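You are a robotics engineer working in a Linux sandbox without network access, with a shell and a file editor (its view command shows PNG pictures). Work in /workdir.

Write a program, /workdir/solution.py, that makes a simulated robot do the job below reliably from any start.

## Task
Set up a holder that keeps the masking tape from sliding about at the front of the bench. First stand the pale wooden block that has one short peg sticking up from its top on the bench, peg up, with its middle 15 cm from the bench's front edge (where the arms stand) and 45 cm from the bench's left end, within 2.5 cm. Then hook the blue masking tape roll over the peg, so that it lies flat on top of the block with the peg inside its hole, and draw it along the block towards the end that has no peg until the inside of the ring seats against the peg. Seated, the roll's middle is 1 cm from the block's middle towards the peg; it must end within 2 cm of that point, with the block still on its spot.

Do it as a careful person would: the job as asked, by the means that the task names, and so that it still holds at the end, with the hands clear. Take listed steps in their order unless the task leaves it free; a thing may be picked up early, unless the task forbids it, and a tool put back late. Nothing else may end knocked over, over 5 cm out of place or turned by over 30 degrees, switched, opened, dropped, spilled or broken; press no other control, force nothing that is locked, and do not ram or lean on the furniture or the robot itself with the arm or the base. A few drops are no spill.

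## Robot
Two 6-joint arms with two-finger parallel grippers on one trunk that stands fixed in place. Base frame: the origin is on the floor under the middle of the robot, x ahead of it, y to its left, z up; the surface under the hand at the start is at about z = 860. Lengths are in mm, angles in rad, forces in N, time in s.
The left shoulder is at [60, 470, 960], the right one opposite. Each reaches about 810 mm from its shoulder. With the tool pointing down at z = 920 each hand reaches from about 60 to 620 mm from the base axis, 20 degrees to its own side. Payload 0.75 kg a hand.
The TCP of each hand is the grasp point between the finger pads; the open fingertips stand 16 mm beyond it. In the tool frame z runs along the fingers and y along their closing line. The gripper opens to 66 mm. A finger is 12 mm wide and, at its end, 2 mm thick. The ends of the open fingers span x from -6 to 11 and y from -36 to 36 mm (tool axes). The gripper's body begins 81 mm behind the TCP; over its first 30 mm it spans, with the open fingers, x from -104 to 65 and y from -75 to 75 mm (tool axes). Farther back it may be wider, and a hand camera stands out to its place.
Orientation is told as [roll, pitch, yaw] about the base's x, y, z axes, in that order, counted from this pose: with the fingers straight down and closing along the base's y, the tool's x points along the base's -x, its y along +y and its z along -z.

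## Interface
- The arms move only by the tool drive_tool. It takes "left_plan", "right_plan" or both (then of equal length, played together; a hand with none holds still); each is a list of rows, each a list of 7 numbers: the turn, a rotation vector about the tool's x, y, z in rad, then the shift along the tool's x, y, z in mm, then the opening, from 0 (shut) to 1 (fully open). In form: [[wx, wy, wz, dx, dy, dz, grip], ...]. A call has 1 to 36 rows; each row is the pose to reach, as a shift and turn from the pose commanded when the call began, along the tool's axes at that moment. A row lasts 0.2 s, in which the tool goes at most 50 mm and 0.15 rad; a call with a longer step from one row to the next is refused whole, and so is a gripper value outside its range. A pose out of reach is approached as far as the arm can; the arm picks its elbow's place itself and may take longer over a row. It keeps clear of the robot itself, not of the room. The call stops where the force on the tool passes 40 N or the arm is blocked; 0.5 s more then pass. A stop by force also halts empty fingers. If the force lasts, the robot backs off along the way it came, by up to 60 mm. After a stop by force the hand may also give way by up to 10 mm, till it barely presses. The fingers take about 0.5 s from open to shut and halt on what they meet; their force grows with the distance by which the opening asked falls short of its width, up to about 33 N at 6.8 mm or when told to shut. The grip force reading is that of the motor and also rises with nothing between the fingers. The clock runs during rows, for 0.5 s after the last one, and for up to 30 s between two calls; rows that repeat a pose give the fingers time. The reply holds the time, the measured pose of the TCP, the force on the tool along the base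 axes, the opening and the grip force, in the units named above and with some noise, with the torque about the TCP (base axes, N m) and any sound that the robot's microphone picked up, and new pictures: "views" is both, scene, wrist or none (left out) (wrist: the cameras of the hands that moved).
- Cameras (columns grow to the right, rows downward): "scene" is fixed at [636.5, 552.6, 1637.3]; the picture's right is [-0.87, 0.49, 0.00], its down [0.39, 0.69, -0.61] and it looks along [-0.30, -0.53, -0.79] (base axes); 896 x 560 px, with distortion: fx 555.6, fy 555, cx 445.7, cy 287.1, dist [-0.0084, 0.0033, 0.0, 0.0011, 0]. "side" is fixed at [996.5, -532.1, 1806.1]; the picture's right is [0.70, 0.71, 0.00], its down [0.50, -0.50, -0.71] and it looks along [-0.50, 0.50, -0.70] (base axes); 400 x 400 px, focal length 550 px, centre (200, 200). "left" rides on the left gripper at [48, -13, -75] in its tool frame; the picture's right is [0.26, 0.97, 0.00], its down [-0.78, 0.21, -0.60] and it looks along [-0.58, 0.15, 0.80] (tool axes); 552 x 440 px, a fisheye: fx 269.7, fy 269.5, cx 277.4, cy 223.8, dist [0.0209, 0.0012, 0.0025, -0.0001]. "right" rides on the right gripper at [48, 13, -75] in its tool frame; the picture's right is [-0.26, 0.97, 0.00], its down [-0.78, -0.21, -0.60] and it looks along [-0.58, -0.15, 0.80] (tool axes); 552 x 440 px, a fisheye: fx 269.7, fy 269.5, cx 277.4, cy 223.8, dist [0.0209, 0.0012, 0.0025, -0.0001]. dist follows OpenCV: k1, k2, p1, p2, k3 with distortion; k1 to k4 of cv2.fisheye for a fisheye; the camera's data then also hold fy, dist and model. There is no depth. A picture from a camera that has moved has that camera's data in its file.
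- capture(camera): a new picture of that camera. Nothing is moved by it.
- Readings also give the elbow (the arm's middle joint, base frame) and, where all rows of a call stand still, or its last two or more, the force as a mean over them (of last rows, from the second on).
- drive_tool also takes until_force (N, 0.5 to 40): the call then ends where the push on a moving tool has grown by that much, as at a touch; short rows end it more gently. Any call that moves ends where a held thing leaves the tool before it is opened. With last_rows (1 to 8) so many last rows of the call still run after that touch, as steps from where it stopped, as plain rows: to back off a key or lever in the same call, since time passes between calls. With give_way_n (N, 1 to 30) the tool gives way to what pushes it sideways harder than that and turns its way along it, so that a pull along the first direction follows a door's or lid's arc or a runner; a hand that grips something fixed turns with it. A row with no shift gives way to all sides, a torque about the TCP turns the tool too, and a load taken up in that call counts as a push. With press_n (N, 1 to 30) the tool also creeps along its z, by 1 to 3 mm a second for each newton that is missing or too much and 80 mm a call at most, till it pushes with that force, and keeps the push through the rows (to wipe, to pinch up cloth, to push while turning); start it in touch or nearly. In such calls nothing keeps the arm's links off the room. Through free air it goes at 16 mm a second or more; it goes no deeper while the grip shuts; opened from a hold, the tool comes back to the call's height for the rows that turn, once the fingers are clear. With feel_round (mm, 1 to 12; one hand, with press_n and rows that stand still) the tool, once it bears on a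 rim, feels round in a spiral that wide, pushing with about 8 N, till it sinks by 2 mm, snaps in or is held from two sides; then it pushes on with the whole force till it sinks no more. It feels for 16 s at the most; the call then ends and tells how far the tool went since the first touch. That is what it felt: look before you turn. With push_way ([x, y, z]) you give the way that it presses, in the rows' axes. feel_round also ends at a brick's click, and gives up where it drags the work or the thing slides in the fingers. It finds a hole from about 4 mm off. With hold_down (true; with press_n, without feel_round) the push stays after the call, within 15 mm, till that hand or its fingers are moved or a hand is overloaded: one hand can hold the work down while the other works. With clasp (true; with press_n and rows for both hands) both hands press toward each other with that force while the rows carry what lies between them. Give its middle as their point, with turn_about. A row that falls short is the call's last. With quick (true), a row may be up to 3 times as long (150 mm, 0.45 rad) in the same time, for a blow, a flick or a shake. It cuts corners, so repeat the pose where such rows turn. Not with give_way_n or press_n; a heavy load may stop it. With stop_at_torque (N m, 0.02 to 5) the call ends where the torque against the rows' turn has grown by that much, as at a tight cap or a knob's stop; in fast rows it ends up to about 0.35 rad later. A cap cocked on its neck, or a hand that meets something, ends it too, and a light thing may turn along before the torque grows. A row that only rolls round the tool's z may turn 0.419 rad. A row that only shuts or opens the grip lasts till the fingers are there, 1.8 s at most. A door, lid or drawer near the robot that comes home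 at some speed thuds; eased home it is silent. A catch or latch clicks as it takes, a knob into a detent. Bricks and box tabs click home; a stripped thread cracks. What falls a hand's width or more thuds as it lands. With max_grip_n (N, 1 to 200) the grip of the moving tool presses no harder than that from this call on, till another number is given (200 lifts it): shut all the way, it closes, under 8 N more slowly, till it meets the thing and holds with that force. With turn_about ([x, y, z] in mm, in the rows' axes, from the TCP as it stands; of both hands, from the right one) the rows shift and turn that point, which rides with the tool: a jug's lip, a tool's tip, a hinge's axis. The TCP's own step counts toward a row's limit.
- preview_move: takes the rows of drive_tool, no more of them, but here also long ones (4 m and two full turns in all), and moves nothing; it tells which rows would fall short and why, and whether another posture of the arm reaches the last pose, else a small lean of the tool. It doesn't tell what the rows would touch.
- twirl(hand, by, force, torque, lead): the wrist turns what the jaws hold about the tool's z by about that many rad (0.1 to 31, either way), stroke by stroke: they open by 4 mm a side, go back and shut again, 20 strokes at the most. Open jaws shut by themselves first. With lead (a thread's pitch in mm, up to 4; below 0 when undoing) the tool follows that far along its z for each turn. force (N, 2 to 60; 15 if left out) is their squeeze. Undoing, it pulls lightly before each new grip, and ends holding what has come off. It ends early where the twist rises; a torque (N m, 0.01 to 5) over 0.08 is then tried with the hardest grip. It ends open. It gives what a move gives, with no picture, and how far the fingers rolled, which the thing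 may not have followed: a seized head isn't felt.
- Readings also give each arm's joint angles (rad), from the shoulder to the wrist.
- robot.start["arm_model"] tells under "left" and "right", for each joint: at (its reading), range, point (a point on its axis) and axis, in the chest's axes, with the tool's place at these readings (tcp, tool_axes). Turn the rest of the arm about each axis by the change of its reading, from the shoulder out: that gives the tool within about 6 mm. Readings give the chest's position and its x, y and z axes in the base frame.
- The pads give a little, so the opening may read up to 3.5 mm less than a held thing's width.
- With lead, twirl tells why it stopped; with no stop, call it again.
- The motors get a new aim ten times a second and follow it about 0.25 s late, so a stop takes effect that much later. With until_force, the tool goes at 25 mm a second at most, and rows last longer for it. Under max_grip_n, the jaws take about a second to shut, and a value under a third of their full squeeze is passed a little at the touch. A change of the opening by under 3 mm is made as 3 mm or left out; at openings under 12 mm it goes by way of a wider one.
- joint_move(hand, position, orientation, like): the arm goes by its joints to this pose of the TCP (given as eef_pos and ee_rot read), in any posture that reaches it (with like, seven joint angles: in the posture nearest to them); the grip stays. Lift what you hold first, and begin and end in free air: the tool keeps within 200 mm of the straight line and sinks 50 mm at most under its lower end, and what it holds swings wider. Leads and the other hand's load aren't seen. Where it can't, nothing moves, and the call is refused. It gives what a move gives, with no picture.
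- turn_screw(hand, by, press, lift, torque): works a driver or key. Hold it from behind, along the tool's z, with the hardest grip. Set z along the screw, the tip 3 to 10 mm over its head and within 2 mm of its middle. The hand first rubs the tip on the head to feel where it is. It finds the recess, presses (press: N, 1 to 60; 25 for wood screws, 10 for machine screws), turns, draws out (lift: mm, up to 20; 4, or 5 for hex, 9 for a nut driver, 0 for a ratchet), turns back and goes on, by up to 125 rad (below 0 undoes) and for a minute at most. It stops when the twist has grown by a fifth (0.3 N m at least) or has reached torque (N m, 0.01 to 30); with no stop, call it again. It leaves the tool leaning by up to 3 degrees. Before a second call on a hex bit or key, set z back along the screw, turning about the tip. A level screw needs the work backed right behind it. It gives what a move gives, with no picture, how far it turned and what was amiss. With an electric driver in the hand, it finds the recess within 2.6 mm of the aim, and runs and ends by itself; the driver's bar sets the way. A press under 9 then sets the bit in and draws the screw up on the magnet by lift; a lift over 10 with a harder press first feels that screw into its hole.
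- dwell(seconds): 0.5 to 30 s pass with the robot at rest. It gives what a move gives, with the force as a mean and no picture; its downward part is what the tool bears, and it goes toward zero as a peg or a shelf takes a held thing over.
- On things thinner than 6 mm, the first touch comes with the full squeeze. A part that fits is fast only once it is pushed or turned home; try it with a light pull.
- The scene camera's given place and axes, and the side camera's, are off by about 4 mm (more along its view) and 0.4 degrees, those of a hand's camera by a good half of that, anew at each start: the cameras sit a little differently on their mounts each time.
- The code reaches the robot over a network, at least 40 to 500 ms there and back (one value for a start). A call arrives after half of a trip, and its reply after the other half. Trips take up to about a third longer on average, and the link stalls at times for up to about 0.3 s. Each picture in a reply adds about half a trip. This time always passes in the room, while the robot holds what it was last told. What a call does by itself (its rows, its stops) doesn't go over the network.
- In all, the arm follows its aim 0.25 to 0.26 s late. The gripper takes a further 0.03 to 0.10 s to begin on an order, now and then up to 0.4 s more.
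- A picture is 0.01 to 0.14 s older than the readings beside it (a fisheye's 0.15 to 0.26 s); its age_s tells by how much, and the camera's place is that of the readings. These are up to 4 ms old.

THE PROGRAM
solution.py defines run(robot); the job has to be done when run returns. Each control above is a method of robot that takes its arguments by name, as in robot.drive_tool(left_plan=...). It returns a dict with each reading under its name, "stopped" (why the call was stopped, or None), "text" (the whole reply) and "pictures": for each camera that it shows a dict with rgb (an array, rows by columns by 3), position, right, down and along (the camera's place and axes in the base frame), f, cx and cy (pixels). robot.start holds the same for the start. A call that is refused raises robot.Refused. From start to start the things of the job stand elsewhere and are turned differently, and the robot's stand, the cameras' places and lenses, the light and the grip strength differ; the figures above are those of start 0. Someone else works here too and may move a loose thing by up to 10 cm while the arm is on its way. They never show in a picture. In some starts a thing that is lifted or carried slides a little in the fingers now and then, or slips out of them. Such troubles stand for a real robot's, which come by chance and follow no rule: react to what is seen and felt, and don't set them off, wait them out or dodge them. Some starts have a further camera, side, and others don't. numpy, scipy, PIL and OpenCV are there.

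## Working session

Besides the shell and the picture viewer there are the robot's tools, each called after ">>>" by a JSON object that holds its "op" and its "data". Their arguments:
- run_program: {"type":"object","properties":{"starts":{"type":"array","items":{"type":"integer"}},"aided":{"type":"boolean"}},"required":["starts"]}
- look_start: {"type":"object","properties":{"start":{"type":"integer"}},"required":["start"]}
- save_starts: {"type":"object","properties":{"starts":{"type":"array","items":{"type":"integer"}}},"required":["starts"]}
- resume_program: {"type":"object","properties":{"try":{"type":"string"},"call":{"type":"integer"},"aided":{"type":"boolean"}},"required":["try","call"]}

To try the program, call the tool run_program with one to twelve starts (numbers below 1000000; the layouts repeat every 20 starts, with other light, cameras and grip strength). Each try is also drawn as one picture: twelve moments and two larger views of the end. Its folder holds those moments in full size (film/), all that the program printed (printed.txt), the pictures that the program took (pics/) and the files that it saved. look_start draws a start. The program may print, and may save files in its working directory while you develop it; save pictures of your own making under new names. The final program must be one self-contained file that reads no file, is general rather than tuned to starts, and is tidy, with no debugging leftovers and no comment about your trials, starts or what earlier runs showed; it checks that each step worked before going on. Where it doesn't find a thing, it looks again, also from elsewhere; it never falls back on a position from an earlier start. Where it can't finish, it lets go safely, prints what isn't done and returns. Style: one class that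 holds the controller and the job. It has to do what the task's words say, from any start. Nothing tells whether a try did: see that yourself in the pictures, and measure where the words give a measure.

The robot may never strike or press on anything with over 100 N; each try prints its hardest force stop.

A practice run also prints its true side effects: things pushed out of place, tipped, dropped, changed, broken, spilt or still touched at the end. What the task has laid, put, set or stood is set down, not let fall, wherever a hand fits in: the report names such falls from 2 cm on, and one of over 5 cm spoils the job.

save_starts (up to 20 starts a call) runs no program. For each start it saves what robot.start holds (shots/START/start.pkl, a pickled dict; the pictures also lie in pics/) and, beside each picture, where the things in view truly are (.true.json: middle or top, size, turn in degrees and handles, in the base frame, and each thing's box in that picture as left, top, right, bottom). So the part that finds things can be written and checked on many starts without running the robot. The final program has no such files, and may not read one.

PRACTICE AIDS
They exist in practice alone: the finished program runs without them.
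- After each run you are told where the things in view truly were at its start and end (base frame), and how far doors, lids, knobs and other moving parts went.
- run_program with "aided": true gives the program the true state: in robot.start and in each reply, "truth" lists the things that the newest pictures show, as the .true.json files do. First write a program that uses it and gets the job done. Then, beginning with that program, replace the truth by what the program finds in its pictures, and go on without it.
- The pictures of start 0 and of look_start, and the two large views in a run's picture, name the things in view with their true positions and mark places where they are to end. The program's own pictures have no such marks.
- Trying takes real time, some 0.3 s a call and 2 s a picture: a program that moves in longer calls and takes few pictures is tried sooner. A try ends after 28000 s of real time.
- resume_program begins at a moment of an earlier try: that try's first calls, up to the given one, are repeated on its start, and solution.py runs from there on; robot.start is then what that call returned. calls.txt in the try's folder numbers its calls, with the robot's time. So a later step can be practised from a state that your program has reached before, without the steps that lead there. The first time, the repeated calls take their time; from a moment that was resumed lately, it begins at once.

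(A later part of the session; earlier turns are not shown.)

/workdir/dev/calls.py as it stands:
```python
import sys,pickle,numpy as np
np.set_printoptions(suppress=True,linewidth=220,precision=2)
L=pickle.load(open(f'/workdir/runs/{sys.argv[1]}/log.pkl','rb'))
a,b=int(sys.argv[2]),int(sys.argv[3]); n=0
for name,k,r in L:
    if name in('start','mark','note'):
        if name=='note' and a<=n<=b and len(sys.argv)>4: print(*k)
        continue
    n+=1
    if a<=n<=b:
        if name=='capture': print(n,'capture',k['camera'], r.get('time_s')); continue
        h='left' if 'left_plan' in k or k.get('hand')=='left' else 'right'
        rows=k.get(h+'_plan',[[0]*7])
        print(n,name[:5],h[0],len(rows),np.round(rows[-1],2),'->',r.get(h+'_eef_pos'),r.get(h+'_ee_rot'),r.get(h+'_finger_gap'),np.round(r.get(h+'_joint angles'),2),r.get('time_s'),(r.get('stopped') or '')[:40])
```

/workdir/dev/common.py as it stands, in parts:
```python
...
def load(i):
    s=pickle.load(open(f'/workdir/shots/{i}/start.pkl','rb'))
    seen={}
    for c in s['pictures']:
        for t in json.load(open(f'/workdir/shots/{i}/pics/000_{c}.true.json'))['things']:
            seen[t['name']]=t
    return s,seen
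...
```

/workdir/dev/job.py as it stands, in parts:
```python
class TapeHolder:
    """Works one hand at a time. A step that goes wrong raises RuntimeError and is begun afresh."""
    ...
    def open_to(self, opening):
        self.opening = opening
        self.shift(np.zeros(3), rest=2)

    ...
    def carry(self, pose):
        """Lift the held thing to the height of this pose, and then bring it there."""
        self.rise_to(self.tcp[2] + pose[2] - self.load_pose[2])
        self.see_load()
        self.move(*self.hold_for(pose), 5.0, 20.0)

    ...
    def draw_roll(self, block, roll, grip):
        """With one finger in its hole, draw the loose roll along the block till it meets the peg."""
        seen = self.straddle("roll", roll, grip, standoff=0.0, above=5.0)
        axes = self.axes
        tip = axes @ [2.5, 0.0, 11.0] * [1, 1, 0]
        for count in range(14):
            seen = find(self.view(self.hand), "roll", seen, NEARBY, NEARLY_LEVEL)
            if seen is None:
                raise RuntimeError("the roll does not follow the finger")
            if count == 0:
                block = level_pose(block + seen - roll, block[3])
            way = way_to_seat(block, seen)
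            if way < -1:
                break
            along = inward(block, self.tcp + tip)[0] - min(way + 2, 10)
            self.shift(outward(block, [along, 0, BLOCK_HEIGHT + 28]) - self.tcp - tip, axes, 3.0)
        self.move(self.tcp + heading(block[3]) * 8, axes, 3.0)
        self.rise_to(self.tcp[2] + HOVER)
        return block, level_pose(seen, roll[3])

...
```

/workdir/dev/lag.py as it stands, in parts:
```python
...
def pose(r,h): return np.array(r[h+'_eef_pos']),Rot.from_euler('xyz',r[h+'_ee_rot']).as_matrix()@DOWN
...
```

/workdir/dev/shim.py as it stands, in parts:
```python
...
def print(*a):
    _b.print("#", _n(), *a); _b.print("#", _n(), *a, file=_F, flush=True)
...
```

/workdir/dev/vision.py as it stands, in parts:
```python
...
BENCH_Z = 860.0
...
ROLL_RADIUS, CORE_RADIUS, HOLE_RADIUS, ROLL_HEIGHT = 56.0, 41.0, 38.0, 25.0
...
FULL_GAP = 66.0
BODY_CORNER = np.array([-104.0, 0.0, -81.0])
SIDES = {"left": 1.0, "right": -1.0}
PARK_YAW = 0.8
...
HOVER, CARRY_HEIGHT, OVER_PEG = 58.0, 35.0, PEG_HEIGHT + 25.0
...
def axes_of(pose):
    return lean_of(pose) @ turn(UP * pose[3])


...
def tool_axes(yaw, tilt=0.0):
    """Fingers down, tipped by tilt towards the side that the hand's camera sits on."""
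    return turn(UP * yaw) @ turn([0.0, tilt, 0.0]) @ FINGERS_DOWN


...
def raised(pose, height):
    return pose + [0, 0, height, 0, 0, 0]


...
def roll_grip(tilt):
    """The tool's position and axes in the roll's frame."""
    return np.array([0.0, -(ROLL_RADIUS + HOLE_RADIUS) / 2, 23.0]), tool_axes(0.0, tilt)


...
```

>>> {"op": "run_program", "data": {"starts": [26,0,1,2,3,4], "aided": true}}

```text
start 26: the program ran to its end; ended at 255 s after 200 calls; force stops 0; side effects: none; picture: runs/013_start26/film.png
truly, at the start (base frame, mm): dowelled rail middle [516.0, -23.0, 880.0], turned -90.0 degrees; front of the bench top [450.0, -450.0, 860.0], turned -90.0 degrees; masking tape middle [560.0, 279.0, 872.0], turned 95.0 degrees; oil dish middle [660.0, -603.0, 875.0], turned -82.0 degrees; dowel peg middle [516.0, -63.0, 900.0], slid to 0.0 (shut 0.0, open 18.0); sanding block middle [675.0, -498.0, 875.0], turned -19.0 degrees; pegged walnut rail middle [702.0, -828.0, 871.0], turned 7.0 degrees; pegged pine rail middle [742.0, -733.0, 871.0], turned -6.0 degrees; wax tin lid middle [670.0, -940.0, 883.0], turned -80.0 degrees; bench dog middle [650.0, 75.0, 886.0], turned -90.0 degrees; wax tin middle [670.0, -940.0, 872.0], turned -80.0 degrees
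truly, at the end (base frame, mm): dowelled rail middle [472.0, 96.0, 880.0], turned -90.0 degrees; front of the bench top [450.0, -450.0, 860.0], turned -90.0 degrees; masking tape middle [473.0, 88.0, 912.0], turned 48.0 degrees; dowel peg middle [472.0, 56.0, 900.0], slid to 0.0 (shut 0.0, open 18.0)
truly, parts that move: dowel peg slides from 0 (shut) to 18 (open) mm: 0 at the start, 0 to 0 on the way, 0 at the end; top drawer unit drawer slides from 0 (shut) to 445 (open) mm: 0 at the start, 0 to 0 on the way, 0 at the end; second drawer unit drawer slides from 0 (shut) to 445 (open) mm: 0 at the start, 0 to 0 on the way, 0 at the end
> slide_block #6 right [482.35 -30.41 860.    -1.58   0.     0.  ]
< holder play 21.4 way 22.1
< holder play -0.1 way -0.1
# 200 Done: the block is on its spot and the roll is seated against the peg.
calls 200 time 254.5

start 0: the program ran to its end; ended at 193 s after 170 calls; force stops 0; side effects: none; picture: runs/013_start0/film.png
truly, at the start (base frame, mm): dowelled rail middle [456.0, -132.0, 880.0], turned -90.0 degrees; front of the bench top [450.0, -450.0, 860.0], turned -90.0 degrees; masking tape middle [570.0, 314.0, 872.0], turned -14.0 degrees; dowel peg middle [456.0, -172.0, 900.0], slid to 0.0 (shut 0.0, open 18.0); bench dog middle [650.0, 75.0, 886.0], turned -90.0 degrees; pine lid panel middle [746.0, -125.0, 868.0], turned -90.0 degrees
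truly, at the end (base frame, mm): dowelled rail middle [471.0, 92.0, 880.0], turned -90.0 degrees; front of the bench top [450.0, -450.0, 860.0], turned -90.0 degrees; masking tape middle [471.0, 85.0, 912.0], turned -57.0 degrees; dowel peg middle [471.0, 52.0, 900.0], slid to 0.0 (shut 0.0, open 18.0)
truly, parts that move: dowel peg slides from 0 (shut) to 18 (open) mm: 0 at the start, 0 to 0 on the way, 0 at the end; top drawer unit drawer slides from 0 (shut) to 445 (open) mm: 0 at the start, 0 to 0 on the way, 0 at the end; second drawer unit drawer slides from 0 (shut) to 445 (open) mm: 0 at the start, 0 to 0 on the way, 0 at the end
< holder play 22.3 way 22.3
< holder play -0.7 way -0.7
# 170 Done: the block is on its spot and the roll is seated against the peg.
calls 170 time 192.6

start 1: the program ran to its end; ended at 262 s after 219 calls; force stops 0; side effects: none; picture: runs/013_start1/film.png
truly, at the start (base frame, mm): dowelled rail middle [354.0, -218.0, 880.0], turned -90.0 degrees; front of the bench top [400.0, -500.0, 860.0], turned -90.0 degrees; masking tape middle [436.0, 247.0, 872.0], turned -89.0 degrees; dowel peg middle [354.0, -258.0, 900.0], slid to 0.0 (shut 0.0, open 18.0); bench dog middle [600.0, 25.0, 886.0], turned -90.0 degrees; pine lid panel middle [551.0, -175.0, 868.0], turned -90.0 degrees; walnut panel middle [546.0, -365.0, 868.0], turned -90.0 degrees
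truly, at the end (base frame, mm): dowelled rail middle [420.0, 55.0, 880.0], turned -90.0 degrees; front of the bench top [400.0, -500.0, 860.0], turned -90.0 degrees; masking tape middle [418.0, 47.0, 912.0], turned -131.0 degrees; sanding block middle [521.0, -515.0, 875.0], turned -19.0 degrees; walnut panel middle [546.0, -365.0, 868.0], turned -90.0 degrees; oil dish middle [506.0, -620.0, 875.0], turned -82.0 degrees; pine lid panel middle [551.0, -175.0, 868.0], turned -90.0 degrees; oil brush middle [624.0, -560.0, 868.0], turned 85.0 degrees
truly, parts that move: dowel peg slides from 0 (shut) to 18 (open) mm: 0 at the start, 0 to 0 on the way, 0 at the end; top drawer unit drawer slides from 0 (shut) to 445 (open) mm: 0 at the start, 0 to 0 on the way, 0 at the end
  # 107 STOPPED stopped in row 6 (left hand): the held thing left the tool; the commanded pose is now the measured one
# 107 Looking again, as the roll slipped out of the fingers.
  # 129 STOPPED stopped in row 6 (left hand): the held thing left the tool; the commanded pose is now the measured one
# 129 Looking again, as the roll slipped out of the fingers.
< holder play 26.4 way 26.4
< holder play 0.1 way 0.1
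# 219 Done: the block is on its spot and the roll is seated against the peg.
calls 219 time 261.8

start 2: the program ran to its end; ended at 189 s after 144 calls; force stops 0; side effects: none; picture: runs/013_start2/film.png
truly, at the start (base frame, mm): dowelled rail middle [343.0, -187.0, 880.0], turned -90.0 degrees; front of the bench top [400.0, -550.0, 860.0], turned -90.0 degrees; masking tape middle [377.0, 217.0, 872.0], turned 1.0 degrees; dowel peg middle [343.0, -227.0, 900.0], slid to 0.0 (shut 0.0, open 18.0); pine lid panel middle [546.0, -225.0, 868.0], turned -90.0 degrees; walnut panel middle [541.0, -415.0, 868.0], turned -90.0 degrees; bench dog middle [600.0, -25.0, 886.0], turned -90.0 degrees; sanding block middle [516.0, -565.0, 875.0], turned -19.0 degrees; top drawer unit drawer middle [508.0, -320.0, 650.0], slid to 0.0 (shut 0.0, open 445.0)
truly, at the end (base frame, mm): dowelled rail middle [417.0, -2.0, 880.0], turned -89.0 degrees; front of the bench top [400.0, -550.0, 860.0], turned -90.0 degrees; masking tape middle [412.0, -10.0, 912.0], turned -48.0 degrees; walnut panel middle [541.0, -415.0, 868.0], turned -90.0 degrees; sanding block middle [516.0, -565.0, 875.0], turned -19.0 degrees; pine lid panel middle [546.0, -225.0, 868.0], turned -90.0 degrees; oil dish middle [501.0, -670.0, 875.0], turned -82.0 degrees; dowel peg middle [418.0, -42.0, 900.0], slid to 0.0 (shut 0.0, open 18.0)
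truly, parts that move: dowel peg slides from 0 (shut) to 18 (open) mm: 0 at the start, 0 to 0 on the way, 0 at the end; top drawer unit drawer slides from 0 (shut) to 445 (open) mm: 0 at the start, 0 to 0 on the way, 0 at the end; second drawer unit drawer slides from 0 (shut) to 445 (open) mm: 0 at the start, 0 to 0 on the way, 0 at the end
# 56 Looking again, as the roll has been moved.
< holder play 21.1 way 21.2
< holder play -0.3 way 0.1
# 144 Done: the block is on its spot and the roll is seated against the peg.
calls 144 time 188.8

start 3: the program ran to its end; ended at 195 s after 138 calls; force stops 0; side effects: none; picture: runs/013_start3/film.png
truly, at the start (base frame, mm): dowelled rail middle [414.0, -96.0, 880.0], turned -90.0 degrees; front of the bench top [400.0, -500.0, 860.0], turned -90.0 degrees; masking tape middle [348.0, 333.0, 872.0], turned -134.0 degrees; dowel peg middle [414.0, -136.0, 900.0], slid to 0.0 (shut 0.0, open 18.0); pine lid panel middle [560.0, -175.0, 868.0], turned -90.0 degrees; bench dog middle [600.0, 25.0, 886.0], turned -90.0 degrees; walnut panel middle [555.0, -365.0, 868.0], turned -90.0 degrees
truly, at the end (base frame, mm): dowelled rail middle [423.0, 47.0, 880.0], turned -91.0 degrees; front of the bench top [400.0, -500.0, 860.0], turned -90.0 degrees; masking tape middle [423.0, 40.0, 912.0], turned -177.0 degrees; sanding block middle [530.0, -515.0, 875.0], turned -19.0 degrees; walnut panel middle [555.0, -365.0, 868.0], turned -90.0 degrees; oil dish middle [515.0, -620.0, 875.0], turned -82.0 degrees; pine lid panel middle [560.0, -175.0, 868.0], turned -90.0 degrees
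truly, parts that move: dowel peg slides from 0 (shut) to 18 (open) mm: 0 at the start, 0 to 0 on the way, 0 at the end; top drawer unit drawer slides from 0 (shut) to 445 (open) mm: 0 at the start, 0 to 0 on the way, 0 at the end; second drawer unit drawer slides from 0 (shut) to 445 (open) mm: 0 at the start, 0 to 0 on the way, 0 at the end
# 12 Looking again, as the block has been moved.
< holder play 23.0 way 23.1
< holder play -0.8 way -0.8
# 138 Done: the block is on its spot and the roll is seated against the peg.
calls 138 time 194.7

start 4: the program ran to its end; ended at 175 s after 144 calls; force stops 0; side effects: none; picture: runs/013_start4/film.png
truly, at the start (base frame, mm): dowelled rail middle [465.0, -143.0, 880.0], turned -90.0 degrees; front of the bench top [400.0, -500.0, 860.0], turned -90.0 degrees; masking tape middle [412.0, 274.0, 872.0], turned -49.0 degrees; pegged walnut rail middle [652.0, -772.0, 871.0], turned 7.0 degrees; oil dish middle [610.0, -557.0, 875.0], turned -82.0 degrees; bench dog middle [600.0, 25.0, 886.0], turned -90.0 degrees; pegged pine rail middle [692.0, -687.0, 871.0], turned -6.0 degrees; dowel peg middle [465.0, -183.0, 900.0], slid to 0.0 (shut 0.0, open 18.0); wax tin lid middle [620.0, -990.0, 883.0], turned -80.0 degrees; sanding block middle [625.0, -452.0, 875.0], turned -19.0 degrees; wax tin middle [620.0, -990.0, 872.0], turned -80.0 degrees
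truly, at the end (base frame, mm): dowelled rail middle [418.0, 54.0, 880.0], turned -89.0 degrees; front of the bench top [400.0, -500.0, 860.0], turned -90.0 degrees; masking tape middle [419.0, 47.0, 912.0], turned -92.0 degrees; sanding block middle [625.0, -452.0, 875.0], turned -19.0 degrees; oil dish middle [610.0, -557.0, 875.0], turned -82.0 degrees; walnut panel middle [650.0, -312.0, 868.0], turned -90.0 degrees
truly, parts that move: dowel peg slides from 0 (shut) to 18 (open) mm: 0 at the start, 0 to 0 on the way, 0 at the end; top drawer unit drawer slides from 0 (shut) to 445 (open) mm: 0 at the start, 0 to 0 on the way, 0 at the end; second drawer unit drawer slides from 0 (shut) to 445 (open) mm: 0 at the start, 0 to 0 on the way, 0 at the end
# 12 Looking again, as the block has been moved.
< holder play 23.4 way 23.5
< holder play -1.1 way -1.1
# 144 Done: the block is on its spot and the roll is seated against the peg.
calls 144 time 174.6
```

```bash
cd /workdir/dev; cut -c1-140 ../runs/013_start1/notes.txt | awk '/hook_roll/,0' | grep -v "^<" | head -48; python3 calls.py 013_start1 102 108 | cut -c1-170;  python3 calls.py 013_start1 128 130 | cut -c1-170
```

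```text
> hook_roll #91 right [442.61 257.94 860.     0.     0.     0.  ]
> take #91 left roll [442.61 257.94 860.    -2.62   0.     0.  ]
  # 94 left rail [421, 52, 880] y-90.0 t0 tape [436, 247, 872] y-89.0 t0
      roll vis 0.77 match 0.93 [431.3 239.1 858.8] [-149.9   -0.8    0.7]
  # 98 left rail [421, 52, 880] y-90.0 t0 tape [436, 247, 872] y-89.0 t0
      roll vis 0.79 match 0.92 [432.2 238.9 859.1] [-150.1    0.4    0.1]
  # 106 left rail [421, 52, 880] y-90.0 t0 tape [438, 250, 873] y-86.0 t0
      roll vis 0.48 match 0.98 [434.3 239.7 859.4] [-150.1    0.1    0.2]
> carry #106 left [336.76 -50.82 942.37  -3.49   0.     0.  ]
  # 107 STOPPED stopped in row 6 (left hand): the held thing left the tool; the commanded pose is now the measured one
# 107 Looking again, as the roll slipped out of the fingers.
> recover #107 left
  # 112 scene rail [421, 52, 880] y-90.0 t0 tape [433, 254, 872] y-86.0 t0
      roll vis 1.00 match 1.00 [436.  271.9 854.5] [-0.   0.3 -0. ]
  # 113 scene rail [421, 52, 880] y-90.0 t0 tape [433, 254, 872] y-86.0 t0
      block vis 1.00 match 0.99 [426.9  60.8 860. ] [-90.2   0.    0. ]
> hook_roll #113 right [440.05 264.98 860.     0.     0.     0.  ]
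> take #113 left roll [440.05 264.98 860.    -2.62   0.     0.  ]
  # 116 left rail [421, 52, 880] y-90.0 t0 tape [433, 254, 872] y-86.0 t0
      roll vis 0.74 match 0.90 [430.  245.7 859.3] [-149.9   -1.     0.2]
  # 120 left rail [421, 52, 880] y-90.0 t0 tape [433, 254, 872] y-86.0 t0
      roll vis 0.77 match 0.91 [429.6 245.5 858.9] [-149.9    0.9   -0.1]
  # 128 left rail [421, 52, 880] y-90.0 t0 tape [435, 257, 873] y-82.0 t0
      roll vis 0.48 match 0.98 [430.5 244.4 859.3] [-150.2    0.1    0.6]
> carry #128 left [335.91 -51.61 942.53  -3.5    0.     0.  ]
  # 129 STOPPED stopped in row 6 (left hand): the held thing left the tool; the commanded pose is now the measured one
# 129 Looking again, as the roll slipped out of the fingers.
> recover #129 left
  # 134 scene rail [421, 52, 880] y-90.0 t0 tape [427, 264, 872] y-77.0 t0
      roll vis 1.00 match 1.00 [429.8 281.2 855.2] [-0.   0.3  0. ]
  # 135 scene rail [421, 52, 880] y-90.0 t0 tape [427, 264, 872] y-77.0 t0
      block vis 1.00 match 0.97 [426.8  60.7 860. ] [-90.1   0.    0. ]
> hook_roll #135 right [433.37 275.18 860.     0.     0.     0.  ]
> take #135 left roll [433.37 275.18 860.    -2.62   0.     0.  ]
  # 138 left rail [421, 52, 880] y-90.0 t0 tape [427, 264, 872] y-77.0 t0
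      roll vis 0.79 match 0.94 [423.9 258.2 858.5] [-150.1   -0.1   -0.1]
  # 142 left rail [421, 52, 880] y-90.0 t0 tape [427, 264, 872] y-77.0 t0
      roll vis 0.79 match 0.91 [423.2 256.2 859.2] [-149.9    0.3   -0. ]
  # 150 left rail [421, 52, 880] y-90.0 t0 tape [425, 266, 873] y-77.0 t0
      roll vis 0.48 match 1.00 [420.7 256.2 859.4] [-150.1    0.2    0.3]
> carry #150 left [336.44 -50.57 942.43  -3.49   0.     0.  ]
  # 154 left rail [421, 52, 880] y-90.0 t0 tape [424, 264, 957] y-78.0 t1
      roll vis 0.48 match 1.00 [421.2 255.  944.2] [-150.6   -0.2   -0.4]
  # 158 left rail [421, 52, 880] y-90.0 t0 tape [343, -41, 958] y-128.0 t0
      roll vis 0.45 match 0.98 [335.9 -51.7 943.4] [159.8   0.1  -0.6]
      block vis 0.98 match 1.00 [417.7  39.7 858.9] [-90.6  -0.2  -1.8]
> carry #158 left [413.83  10.65 940.    -3.49   0.     0.  ]
  # 160 left rail [421, 52, 880] y-90.0 t0 tape [343, -42, 958] y-128.0 t0
102 drive l 1 [-0.   -0.   -0.   -2.18 -0.08  5.6   0.7 ] -> [408.5, 279.1, 885.2] [0.027, 0.304, -2.634] 45.6 [ 0.63  0.19  0.    1.97 -0.35  0.85 -1.79] 120.7 
103 drive l 1 [-0.   -0.    0.01 -0.46  0.12  2.82  0.7 ] -> [409.5, 279.5, 882.6] [0.024, 0.304, -2.644] 45.6 [ 0.63  0.2   0.    1.97 -0.35  0.84 -1.8 ] 121.7 
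104 drive l 3 [0. 0. 0. 0. 0. 0. 0.] -> [409.6, 279.4, 882.1] [0.026, 0.304, -2.646] 18.3 [ 0.63  0.2   0.    1.98 -0.35  0.84 -1.8 ] 123.1 
105 dwell r 1 [0 0 0 0 0 0 0] -> [270.3, -401.4, 1099.1] [0.129, 0.0, 0.745] 65.7 [ 0.22 -0.41  0.    1.85  0.11  1.76 -0.51] 124.2 
106 capture left None
107 drive l 6 [  0.     0.     0.    24.77   0.61 -79.21   0.  ] -> [405.9, 283.8, 934.5] [-0.01, 0.285, -2.648] 0.0 [ 0.62  0.12  0.    1.88 -0.3   1.04 -1.88] 126.7 sto
108 drive l 3 [0. 0. 0. 0. 0. 0. 1.] -> [406.0, 283.8, 934.6] [-0.01, 0.286, -2.648] 66.0 [ 0.62  0.12  0.    1.88 -0.3   1.04 -1.88] 128.3 
128 capture left None
129 drive l 6 [  0.     0.     0.    30.77   1.49 -77.27   0.  ] -> [401.8, 287.6, 947.4] [-0.004, 0.374, -2.644] 0.0 [ 0.66  0.06  0.    1.92 -0.4   1.04 -1.79] 155.8 st
130 drive l 3 [0. 0. 0. 0. 0. 0. 1.] -> [401.9, 287.7, 947.4] [-0.004, 0.374, -2.643] 65.4 [ 0.66  0.06  0.    1.92 -0.4   1.04 -1.79] 157.5 
```

View /workdir/runs/013_start1/film.png

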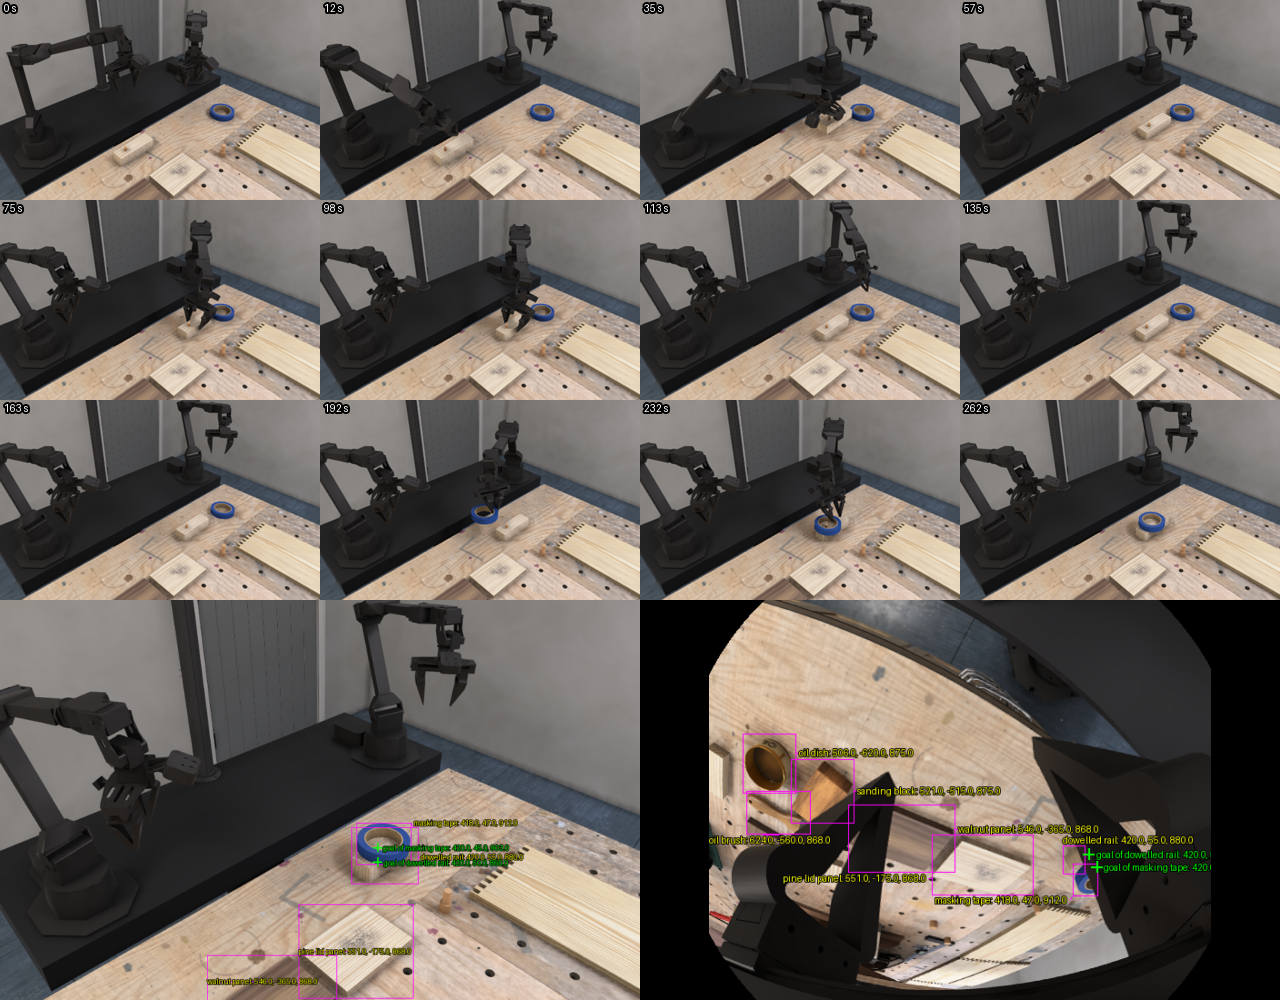

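```bash
cd /workdir/dev; cat > t18.py <<'E'
import pickle,glob,numpy as np,sys
for f in sorted(glob.glob('/workdir/runs/*/log.pkl')):
    run=f.split('/')[3]
    if int(run[:3])<int(sys.argv[1]): continue
    L=pickle.load(open(f,'rb')); n=0; out=[]; last={'left':1,'right':1}
    for name,k,r in L:
        if name in('start','mark','note'): continue
        n+=1
        if name!='drive_tool': continue
        h='left' if 'left_plan' in k else 'right'; g=k[h+'_plan'][-1][6]
        if g==0 and last[h]>0: out.append(f"{r[h+'_finger_gap']}/{r[h+'_finger_force']:.0f}N"); z0=r[h+'_eef_pos'][2]; t0=r['time_s']
        if r.get('stopped') and 'left the tool' in r['stopped']: out.append(f"SLIP(z+{r[h+'_eef_pos'][2]-z0:.0f},{r['time_s']-t0:.0f}s)")
        last[h]=g
    print(run,*out)
E
python3 t18.py 8
```

```text
008_start16 49.5/33N 49.5/33N 17.5/32N
008_start25 49.4/28N 17.5/27N
008_start39 49.5/32N SLIP(z+52,9s) 49.5/33N 15.3/33N
008_start47 49.6/26N 15.3/27N
008_start5 49.5/28N 15.5/28N
008_start8 49.4/33N 16.5/33N
010_start6 49.8/21N 49.8/22N 15.6/21N
011_start15 49.4/33N SLIP(z+54,22s) 49.4/33N 17.9/33N
011_start19 49.7/23N 16.2/23N
011_start26 49.5/25N 49.5/24N 49.5/25N 15.4/25N
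011_start46 49.5/33N SLIP(z+45,10s) 49.5/34N 15.1/33N
011_start8 49.4/33N 18.5/32N
011_start9 49.3/33N 49.3/33N 15.3/33N
012_start26 51.0/25N 49.5/25N 49.5/25N 17.6/25N 19.8/26N 19.6/26N
012_start46 51.2/32N 49.5/33N 49.5/33N SLIP(z+40,8s) 49.5/34N 16.7/33N
013_start0 49.4/34N 49.4/33N 17.6/33N
013_start1 49.5/22N 49.5/22N 18.3/22N SLIP(z+52,4s) 17.7/22N SLIP(z+65,4s) 16.2/22N
013_start2 49.6/22N 19.0/22N
013_start26 49.5/25N 49.5/25N 49.5/25N 17.6/25N
013_start3 49.7/22N 17.4/22N
013_start4 49.5/32N 15.6/32N
```

```bash
cd /workdir/dev; python3 - <<'E'
v=open('vision.py').read(); j=open('job.py').read()
def sub(s,a,b):
    assert s.count(a)==1,(a,s.count(a))
    return s.replace(a,b)
v=sub(v,'''    return np.array([0.0, -(ROLL_RADIUS + HOLE_RADIUS) / 2, 23.0]), tool_axes(0.0, tilt)
''','''    axes = tool_axes(0.0, tilt)
    return np.array([-(axes @ FINGERTIP)[0], -(ROLL_RADIUS + HOLE_RADIUS) / 2, 23.0]), axes
''')
v=sub(v,'BODY_CORNER = np.array([-104.0, 0.0, -81.0])\n',"FINGERTIP, BODY_CORNER = np.array([2.5, 0.0, 10.0]), np.array([-104.0, 0.0, -81.0])  # tool's frame\n")
j=sub(j,'tip = axes @ [2.5, 0.0, 11.0] * [1, 1, 0]','tip = axes @ FINGERTIP * [1, 1, 0]')
open('vision.py','w').write(v); open('job.py','w').write(j)
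E
cat > drop.py <<'E'

# ---- development fault injection ----
_CASES = {(427,-195):(-30,-45), (442,-188):(0,0), (368,-156):(-50,0), (391,-58):(70,-35), (362,-86):(92,-80), (413,17):(-110,0),
          (352,-144):(10,45), (394,-132):(40,-30), (460,-125):(-10,-20), (414,-96):(100,0), (354,-218):(-60,-30), (343,-187):(25,15)}
_place = TapeHolder.place
def _dropping(self, pose, height):
    if self.load[0] == "roll" and pose[2] > BENCH_Z + 20 and not hasattr(self, "dropped"):
        self.dropped = True
        c = [t["centre"] for t in self.robot.start["truth"] if t["name"] == "dowelled rail"][0]
        along, across = _CASES[round(c[0]), round(c[1])]
        d = axes_of(self.block) @ [along - 30, across, 0]
        self.carry(raised(pose + [*d, 0, 0, 0], OVER_PEG))
        self.load = None; self.open_to(46.0)
        raise RuntimeError(f"DEV DROP {along} {across}")
    return _place(self, pose, height)
TapeHolder.place = _dropping
E
cat vision.py job.py shim.py drop.py > ../solution.py
```

```text
(no output)
```

>>> {"op": "run_program", "data": {"starts": [10,11,14,18,7,13], "aided": true}}

```text
start 10: the program ran to its end; ended at 246 s after 222 calls; force stops 0; side effects: none; picture: runs/014_start10/film.png
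truly, at the start (base frame, mm): dowelled rail middle [427.0, -195.0, 880.0], turned -90.0 degrees; front of the bench top [400.0, -500.0, 860.0], turned -90.0 degrees; masking tape middle [384.0, 290.0, 872.0], turned 52.0 degrees; dowel peg middle [427.0, -235.0, 900.0], slid to 0.0 (shut 0.0, open 18.0); pine lid panel middle [546.0, -175.0, 868.0], turned -90.0 degrees; bench dog middle [600.0, 25.0, 886.0], turned -90.0 degrees; walnut panel middle [541.0, -365.0, 868.0], turned -90.0 degrees
truly, at the end (base frame, mm): dowelled rail middle [420.0, 45.0, 880.0], turned -91.0 degrees; front of the bench top [400.0, -500.0, 860.0], turned -90.0 degrees; masking tape middle [419.0, 38.0, 912.0], turned -65.0 degrees; sanding block middle [516.0, -515.0, 875.0], turned -19.0 degrees; walnut panel middle [541.0, -365.0, 868.0], turned -90.0 degrees; oil dish middle [501.0, -620.0, 875.0], turned -82.0 degrees; pine lid panel middle [546.0, -175.0, 868.0], turned -90.0 degrees; oil brush middle [619.0, -560.0, 868.0], turned 85.0 degrees
truly, parts that move: dowel peg slides from 0 (shut) to 18 (open) mm: 0 at the start, 0 to 0 on the way, 0 at the end
# 75 Looking again, as DEV DROP -30 -45.
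> move_roll_aside #88 left [359.37  73.44 880.15   0.    -0.05  -0.35]
< holder play 21.7 way 21.7
< holder play -0.3 way -0.2
# 222 Done: the block is on its spot and the roll is seated against the peg.
calls 222 time 245.6

start 11: the program ran to its end; ended at 388 s after 343 calls; force stops 0; side effects: none; picture: runs/014_start11/film.png
truly, at the start (base frame, mm): dowelled rail middle [442.0, -188.0, 880.0], turned -90.0 degrees; front of the bench top [350.0, -500.0, 860.0], turned -90.0 degrees; masking tape middle [325.0, 242.0, 872.0], turned 85.0 degrees; dowel peg middle [442.0, -228.0, 900.0], slid to 0.0 (shut 0.0, open 18.0); pine lid panel middle [605.0, -115.0, 868.0], turned -90.0 degrees; bench dog middle [550.0, 25.0, 886.0], turned -90.0 degrees; walnut panel middle [600.0, -305.0, 868.0], turned -90.0 degrees; sanding block middle [575.0, -455.0, 875.0], turned -19.0 degrees; top drawer unit drawer middle [458.0, -270.0, 650.0], slid to 0.0 (shut 0.0, open 445.0)
truly, at the end (base frame, mm): dowelled rail middle [368.0, 55.0, 880.0], turned -90.0 degrees; front of the bench top [350.0, -500.0, 860.0], turned -90.0 degrees; masking tape middle [372.0, 47.0, 912.0], turned 2.0 degrees; sanding block middle [575.0, -455.0, 875.0], turned -19.0 degrees; oil dish middle [560.0, -560.0, 875.0], turned -82.0 degrees; walnut panel middle [600.0, -305.0, 868.0], turned -90.0 degrees; dowel peg middle [368.0, 15.0, 900.0], slid to 0.0 (shut 0.0, open 18.0)
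truly, parts that move: dowel peg slides from 0 (shut) to 18 (open) mm: 0 at the start, 0 to 0 on the way, 0 at the end; top drawer unit drawer slides from 0 (shut) to 445 (open) mm: 0 at the start, 0 to 0 on the way, 0 at the end; second drawer unit drawer slides from 0 (shut) to 445 (open) mm: 0 at the start, 0 to 0 on the way, 0 at the end
  # 27 STOPPED stopped in row 6 (right hand): the held thing left the tool; the commanded pose is now the measured one
# 27 Looking again, as the block slipped out of the fingers.
# 101 Looking again, as DEV DROP 0 0.
> move_roll_aside #133 left [369.83  48.45 906.4    0.    -0.19   0.02]
  # 154 STOPPED stopped in row 1 (left hand): the held thing left the tool; the commanded pose is now the measured one
# 154 Looking again, as the roll slipped out of the fingers.
> move_roll_aside #185 left [376.66  50.33 906.6    0.    -0.18   0.04]
  # 250 STOPPED stopped in row 6 (left hand): the held thing left the tool; the commanded pose is now the measured one
# 250 Looking again, as the roll slipped out of the fingers.
< holder play 23.9 way 24.1
< holder play -0.3 way -0.1
# 343 Done: the block is on its spot and the roll is seated against the peg.
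calls 343 time 388.0

start 14: the program ran to its end; ended at 251 s after 214 calls; force stops 0; side effects: none; picture: runs/014_start14/film.png
truly, at the start (base frame, mm): dowelled rail middle [368.0, -156.0, 880.0], turned -90.0 degrees; front of the bench top [400.0, -500.0, 860.0], turned -90.0 degrees; masking tape middle [436.0, 287.0, 872.0], turned 21.0 degrees; dowel peg middle [368.0, -196.0, 900.0], slid to 0.0 (shut 0.0, open 18.0); pine lid panel middle [543.0, -175.0, 868.0], turned -90.0 degrees; bench dog middle [600.0, 25.0, 886.0], turned -90.0 degrees; walnut panel middle [538.0, -365.0, 868.0], turned -90.0 degrees; sanding block middle [513.0, -515.0, 875.0], turned -19.0 degrees
truly, at the end (base frame, mm): dowelled rail middle [421.0, 52.0, 880.0], turned -91.0 degrees; front of the bench top [400.0, -500.0, 860.0], turned -90.0 degrees; masking tape middle [419.0, 44.0, 912.0], turned -101.0 degrees; sanding block middle [513.0, -515.0, 875.0], turned -19.0 degrees; walnut panel middle [538.0, -365.0, 868.0], turned -90.0 degrees; oil dish middle [498.0, -620.0, 875.0], turned -82.0 degrees; pine lid panel middle [543.0, -175.0, 868.0], turned -90.0 degrees; oil brush middle [616.0, -560.0, 868.0], turned 85.0 degrees
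truly, parts that move: dowel peg slides from 0 (shut) to 18 (open) mm: 0 at the start, 0 to 0 on the way, 0 at the end; top drawer unit drawer slides from 0 (shut) to 445 (open) mm: 0 at the start, 0 to 0 on the way, 0 at the end
# 73 Looking again, as DEV DROP -50 0.
> move_roll_aside #79 right [439.32 128.5  879.57   0.    -0.34   0.39]
< holder play 23.2 way 23.2
< holder play 0.0 way 0.1
# 214 Done: the block is on its spot and the roll is seated against the peg.
calls 214 time 251.1

start 18: the program ran to its end; ended at 282 s after 240 calls; force stops 0; side effects: none; picture: runs/014_start18/film.png
truly, at the start (base frame, mm): dowelled rail middle [391.0, -58.0, 880.0], turned -90.0 degrees; front of the bench top [400.0, -500.0, 860.0], turned -90.0 degrees; masking tape middle [406.0, 239.0, 872.0], turned -6.0 degrees; dowel peg middle [391.0, -98.0, 900.0], slid to 0.0 (shut 0.0, open 18.0); bench dog middle [600.0, 25.0, 886.0], turned -90.0 degrees; pine lid panel middle [655.0, -103.0, 868.0], turned -90.0 degrees; walnut panel middle [655.0, -302.0, 868.0], turned -90.0 degrees
truly, at the end (base frame, mm): dowelled rail middle [421.0, 49.0, 880.0], turned -90.0 degrees; front of the bench top [400.0, -500.0, 860.0], turned -90.0 degrees; masking tape middle [423.0, 42.0, 912.0], turned -91.0 degrees; sanding block middle [625.0, -443.0, 875.0], turned -19.0 degrees; oil dish middle [610.0, -558.0, 875.0], turned -82.0 degrees
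truly, parts that move: dowel peg slides from 0 (shut) to 18 (open) mm: 0 at the start, 0 to 0 on the way, 0 at the end; top drawer unit drawer slides from 0 (shut) to 445 (open) mm: 0 at the start, 0 to 0 on the way, 0 at the end
# 12 Looking again, as the block has been moved.
# 84 Looking again, as DEV DROP 70 -35.
> move_roll_aside #91 right [382.79 -32.07 883.28  -0.     0.24  -0.39]
  # 149 STOPPED stopped in row 6 (left hand): the held thing left the tool; the commanded pose is now the measured one
# 149 Looking again, as the roll slipped out of the fingers.
< holder play 22.9 way 22.9
< holder play -0.7 way -0.7
# 240 Done: the block is on its spot and the roll is seated against the peg.
calls 240 time 281.5

start 7: the program ran to its end; ended at 207 s after 171 calls; force stops 0; side effects: none; picture: runs/014_start7/film.png
truly, at the start (base frame, mm): dowelled rail middle [362.0, -86.0, 880.0], turned -90.0 degrees; front of the bench top [450.0, -500.0, 860.0], turned -90.0 degrees; masking tape middle [412.0, 290.0, 872.0], turned 70.0 degrees; dowel peg middle [362.0, -126.0, 900.0], slid to 0.0 (shut 0.0, open 18.0); pine lid panel middle [604.0, -175.0, 868.0], turned -90.0 degrees; bench dog middle [650.0, 25.0, 886.0], turned -90.0 degrees; walnut panel middle [599.0, -365.0, 868.0], turned -90.0 degrees
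truly, at the end (base frame, mm): dowelled rail middle [472.0, 53.0, 880.0], turned -89.0 degrees; front of the bench top [450.0, -500.0, 860.0], turned -90.0 degrees; masking tape middle [470.0, 45.0, 912.0], turned -13.0 degrees; sanding block middle [574.0, -515.0, 875.0], turned -19.0 degrees; walnut panel middle [599.0, -365.0, 868.0], turned -90.0 degrees; oil dish middle [559.0, -620.0, 875.0], turned -82.0 degrees
truly, parts that move: dowel peg slides from 0 (shut) to 18 (open) mm: 0 at the start, 0 to 0 on the way, 0 at the end; top drawer unit drawer slides from 0 (shut) to 445 (open) mm: 0 at the start, 0 to 0 on the way, 0 at the end; second drawer unit drawer slides from 0 (shut) to 445 (open) mm: 0 at the start, 0 to 0 on the way, 0 at the end
# 74 Looking again, as DEV DROP 92 -80.
< holder play 22.4 way 22.5
< holder play 0.4 way 0.5
# 171 Done: the block is on its spot and the roll is seated against the peg.
calls 171 time 206.3

start 13: the program ran to its end; ended at 292 s after 251 calls; force stops 0; side effects: none; picture: runs/014_start13/film.png
truly, at the start (base frame, mm): dowelled rail middle [413.0, 17.0, 880.0], turned -90.0 degrees; front of the bench top [450.0, -500.0, 860.0], turned -90.0 degrees; masking tape middle [511.0, 329.0, 872.0], turned -174.0 degrees; dowel peg middle [413.0, -23.0, 900.0], slid to 0.0 (shut 0.0, open 18.0); bench dog middle [650.0, 25.0, 886.0], turned -90.0 degrees
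truly, at the end (base frame, mm): dowelled rail middle [464.0, 56.0, 880.0], turned -90.0 degrees; front of the bench top [450.0, -500.0, 860.0], turned -90.0 degrees; masking tape middle [466.0, 49.0, 912.0], turned 86.0 degrees
truly, parts that move: dowel peg slides from 0 (shut) to 18 (open) mm: 0 at the start, 0 to 0 on the way, 0 at the end; top drawer unit drawer slides from 0 (shut) to 445 (open) mm: 0 at the start, 0 to 0 on the way, 0 at the end
# 75 Looking again, as DEV DROP -110 0.
  # 139 STOPPED stopped in row 6 (left hand): the held thing left the tool; the commanded pose is now the measured one
# 139 Looking again, as the roll slipped out of the fingers.
  # 161 STOPPED stopped in row 6 (left hand): the held thing left the tool; the commanded pose is now the measured one
# 161 Looking again, as the roll slipped out of the fingers.
< holder play 22.9 way 22.9
< holder play -1.0 way -0.9
# 251 Done: the block is on its spot and the roll is seated against the peg.
calls 251 time 291.4
```

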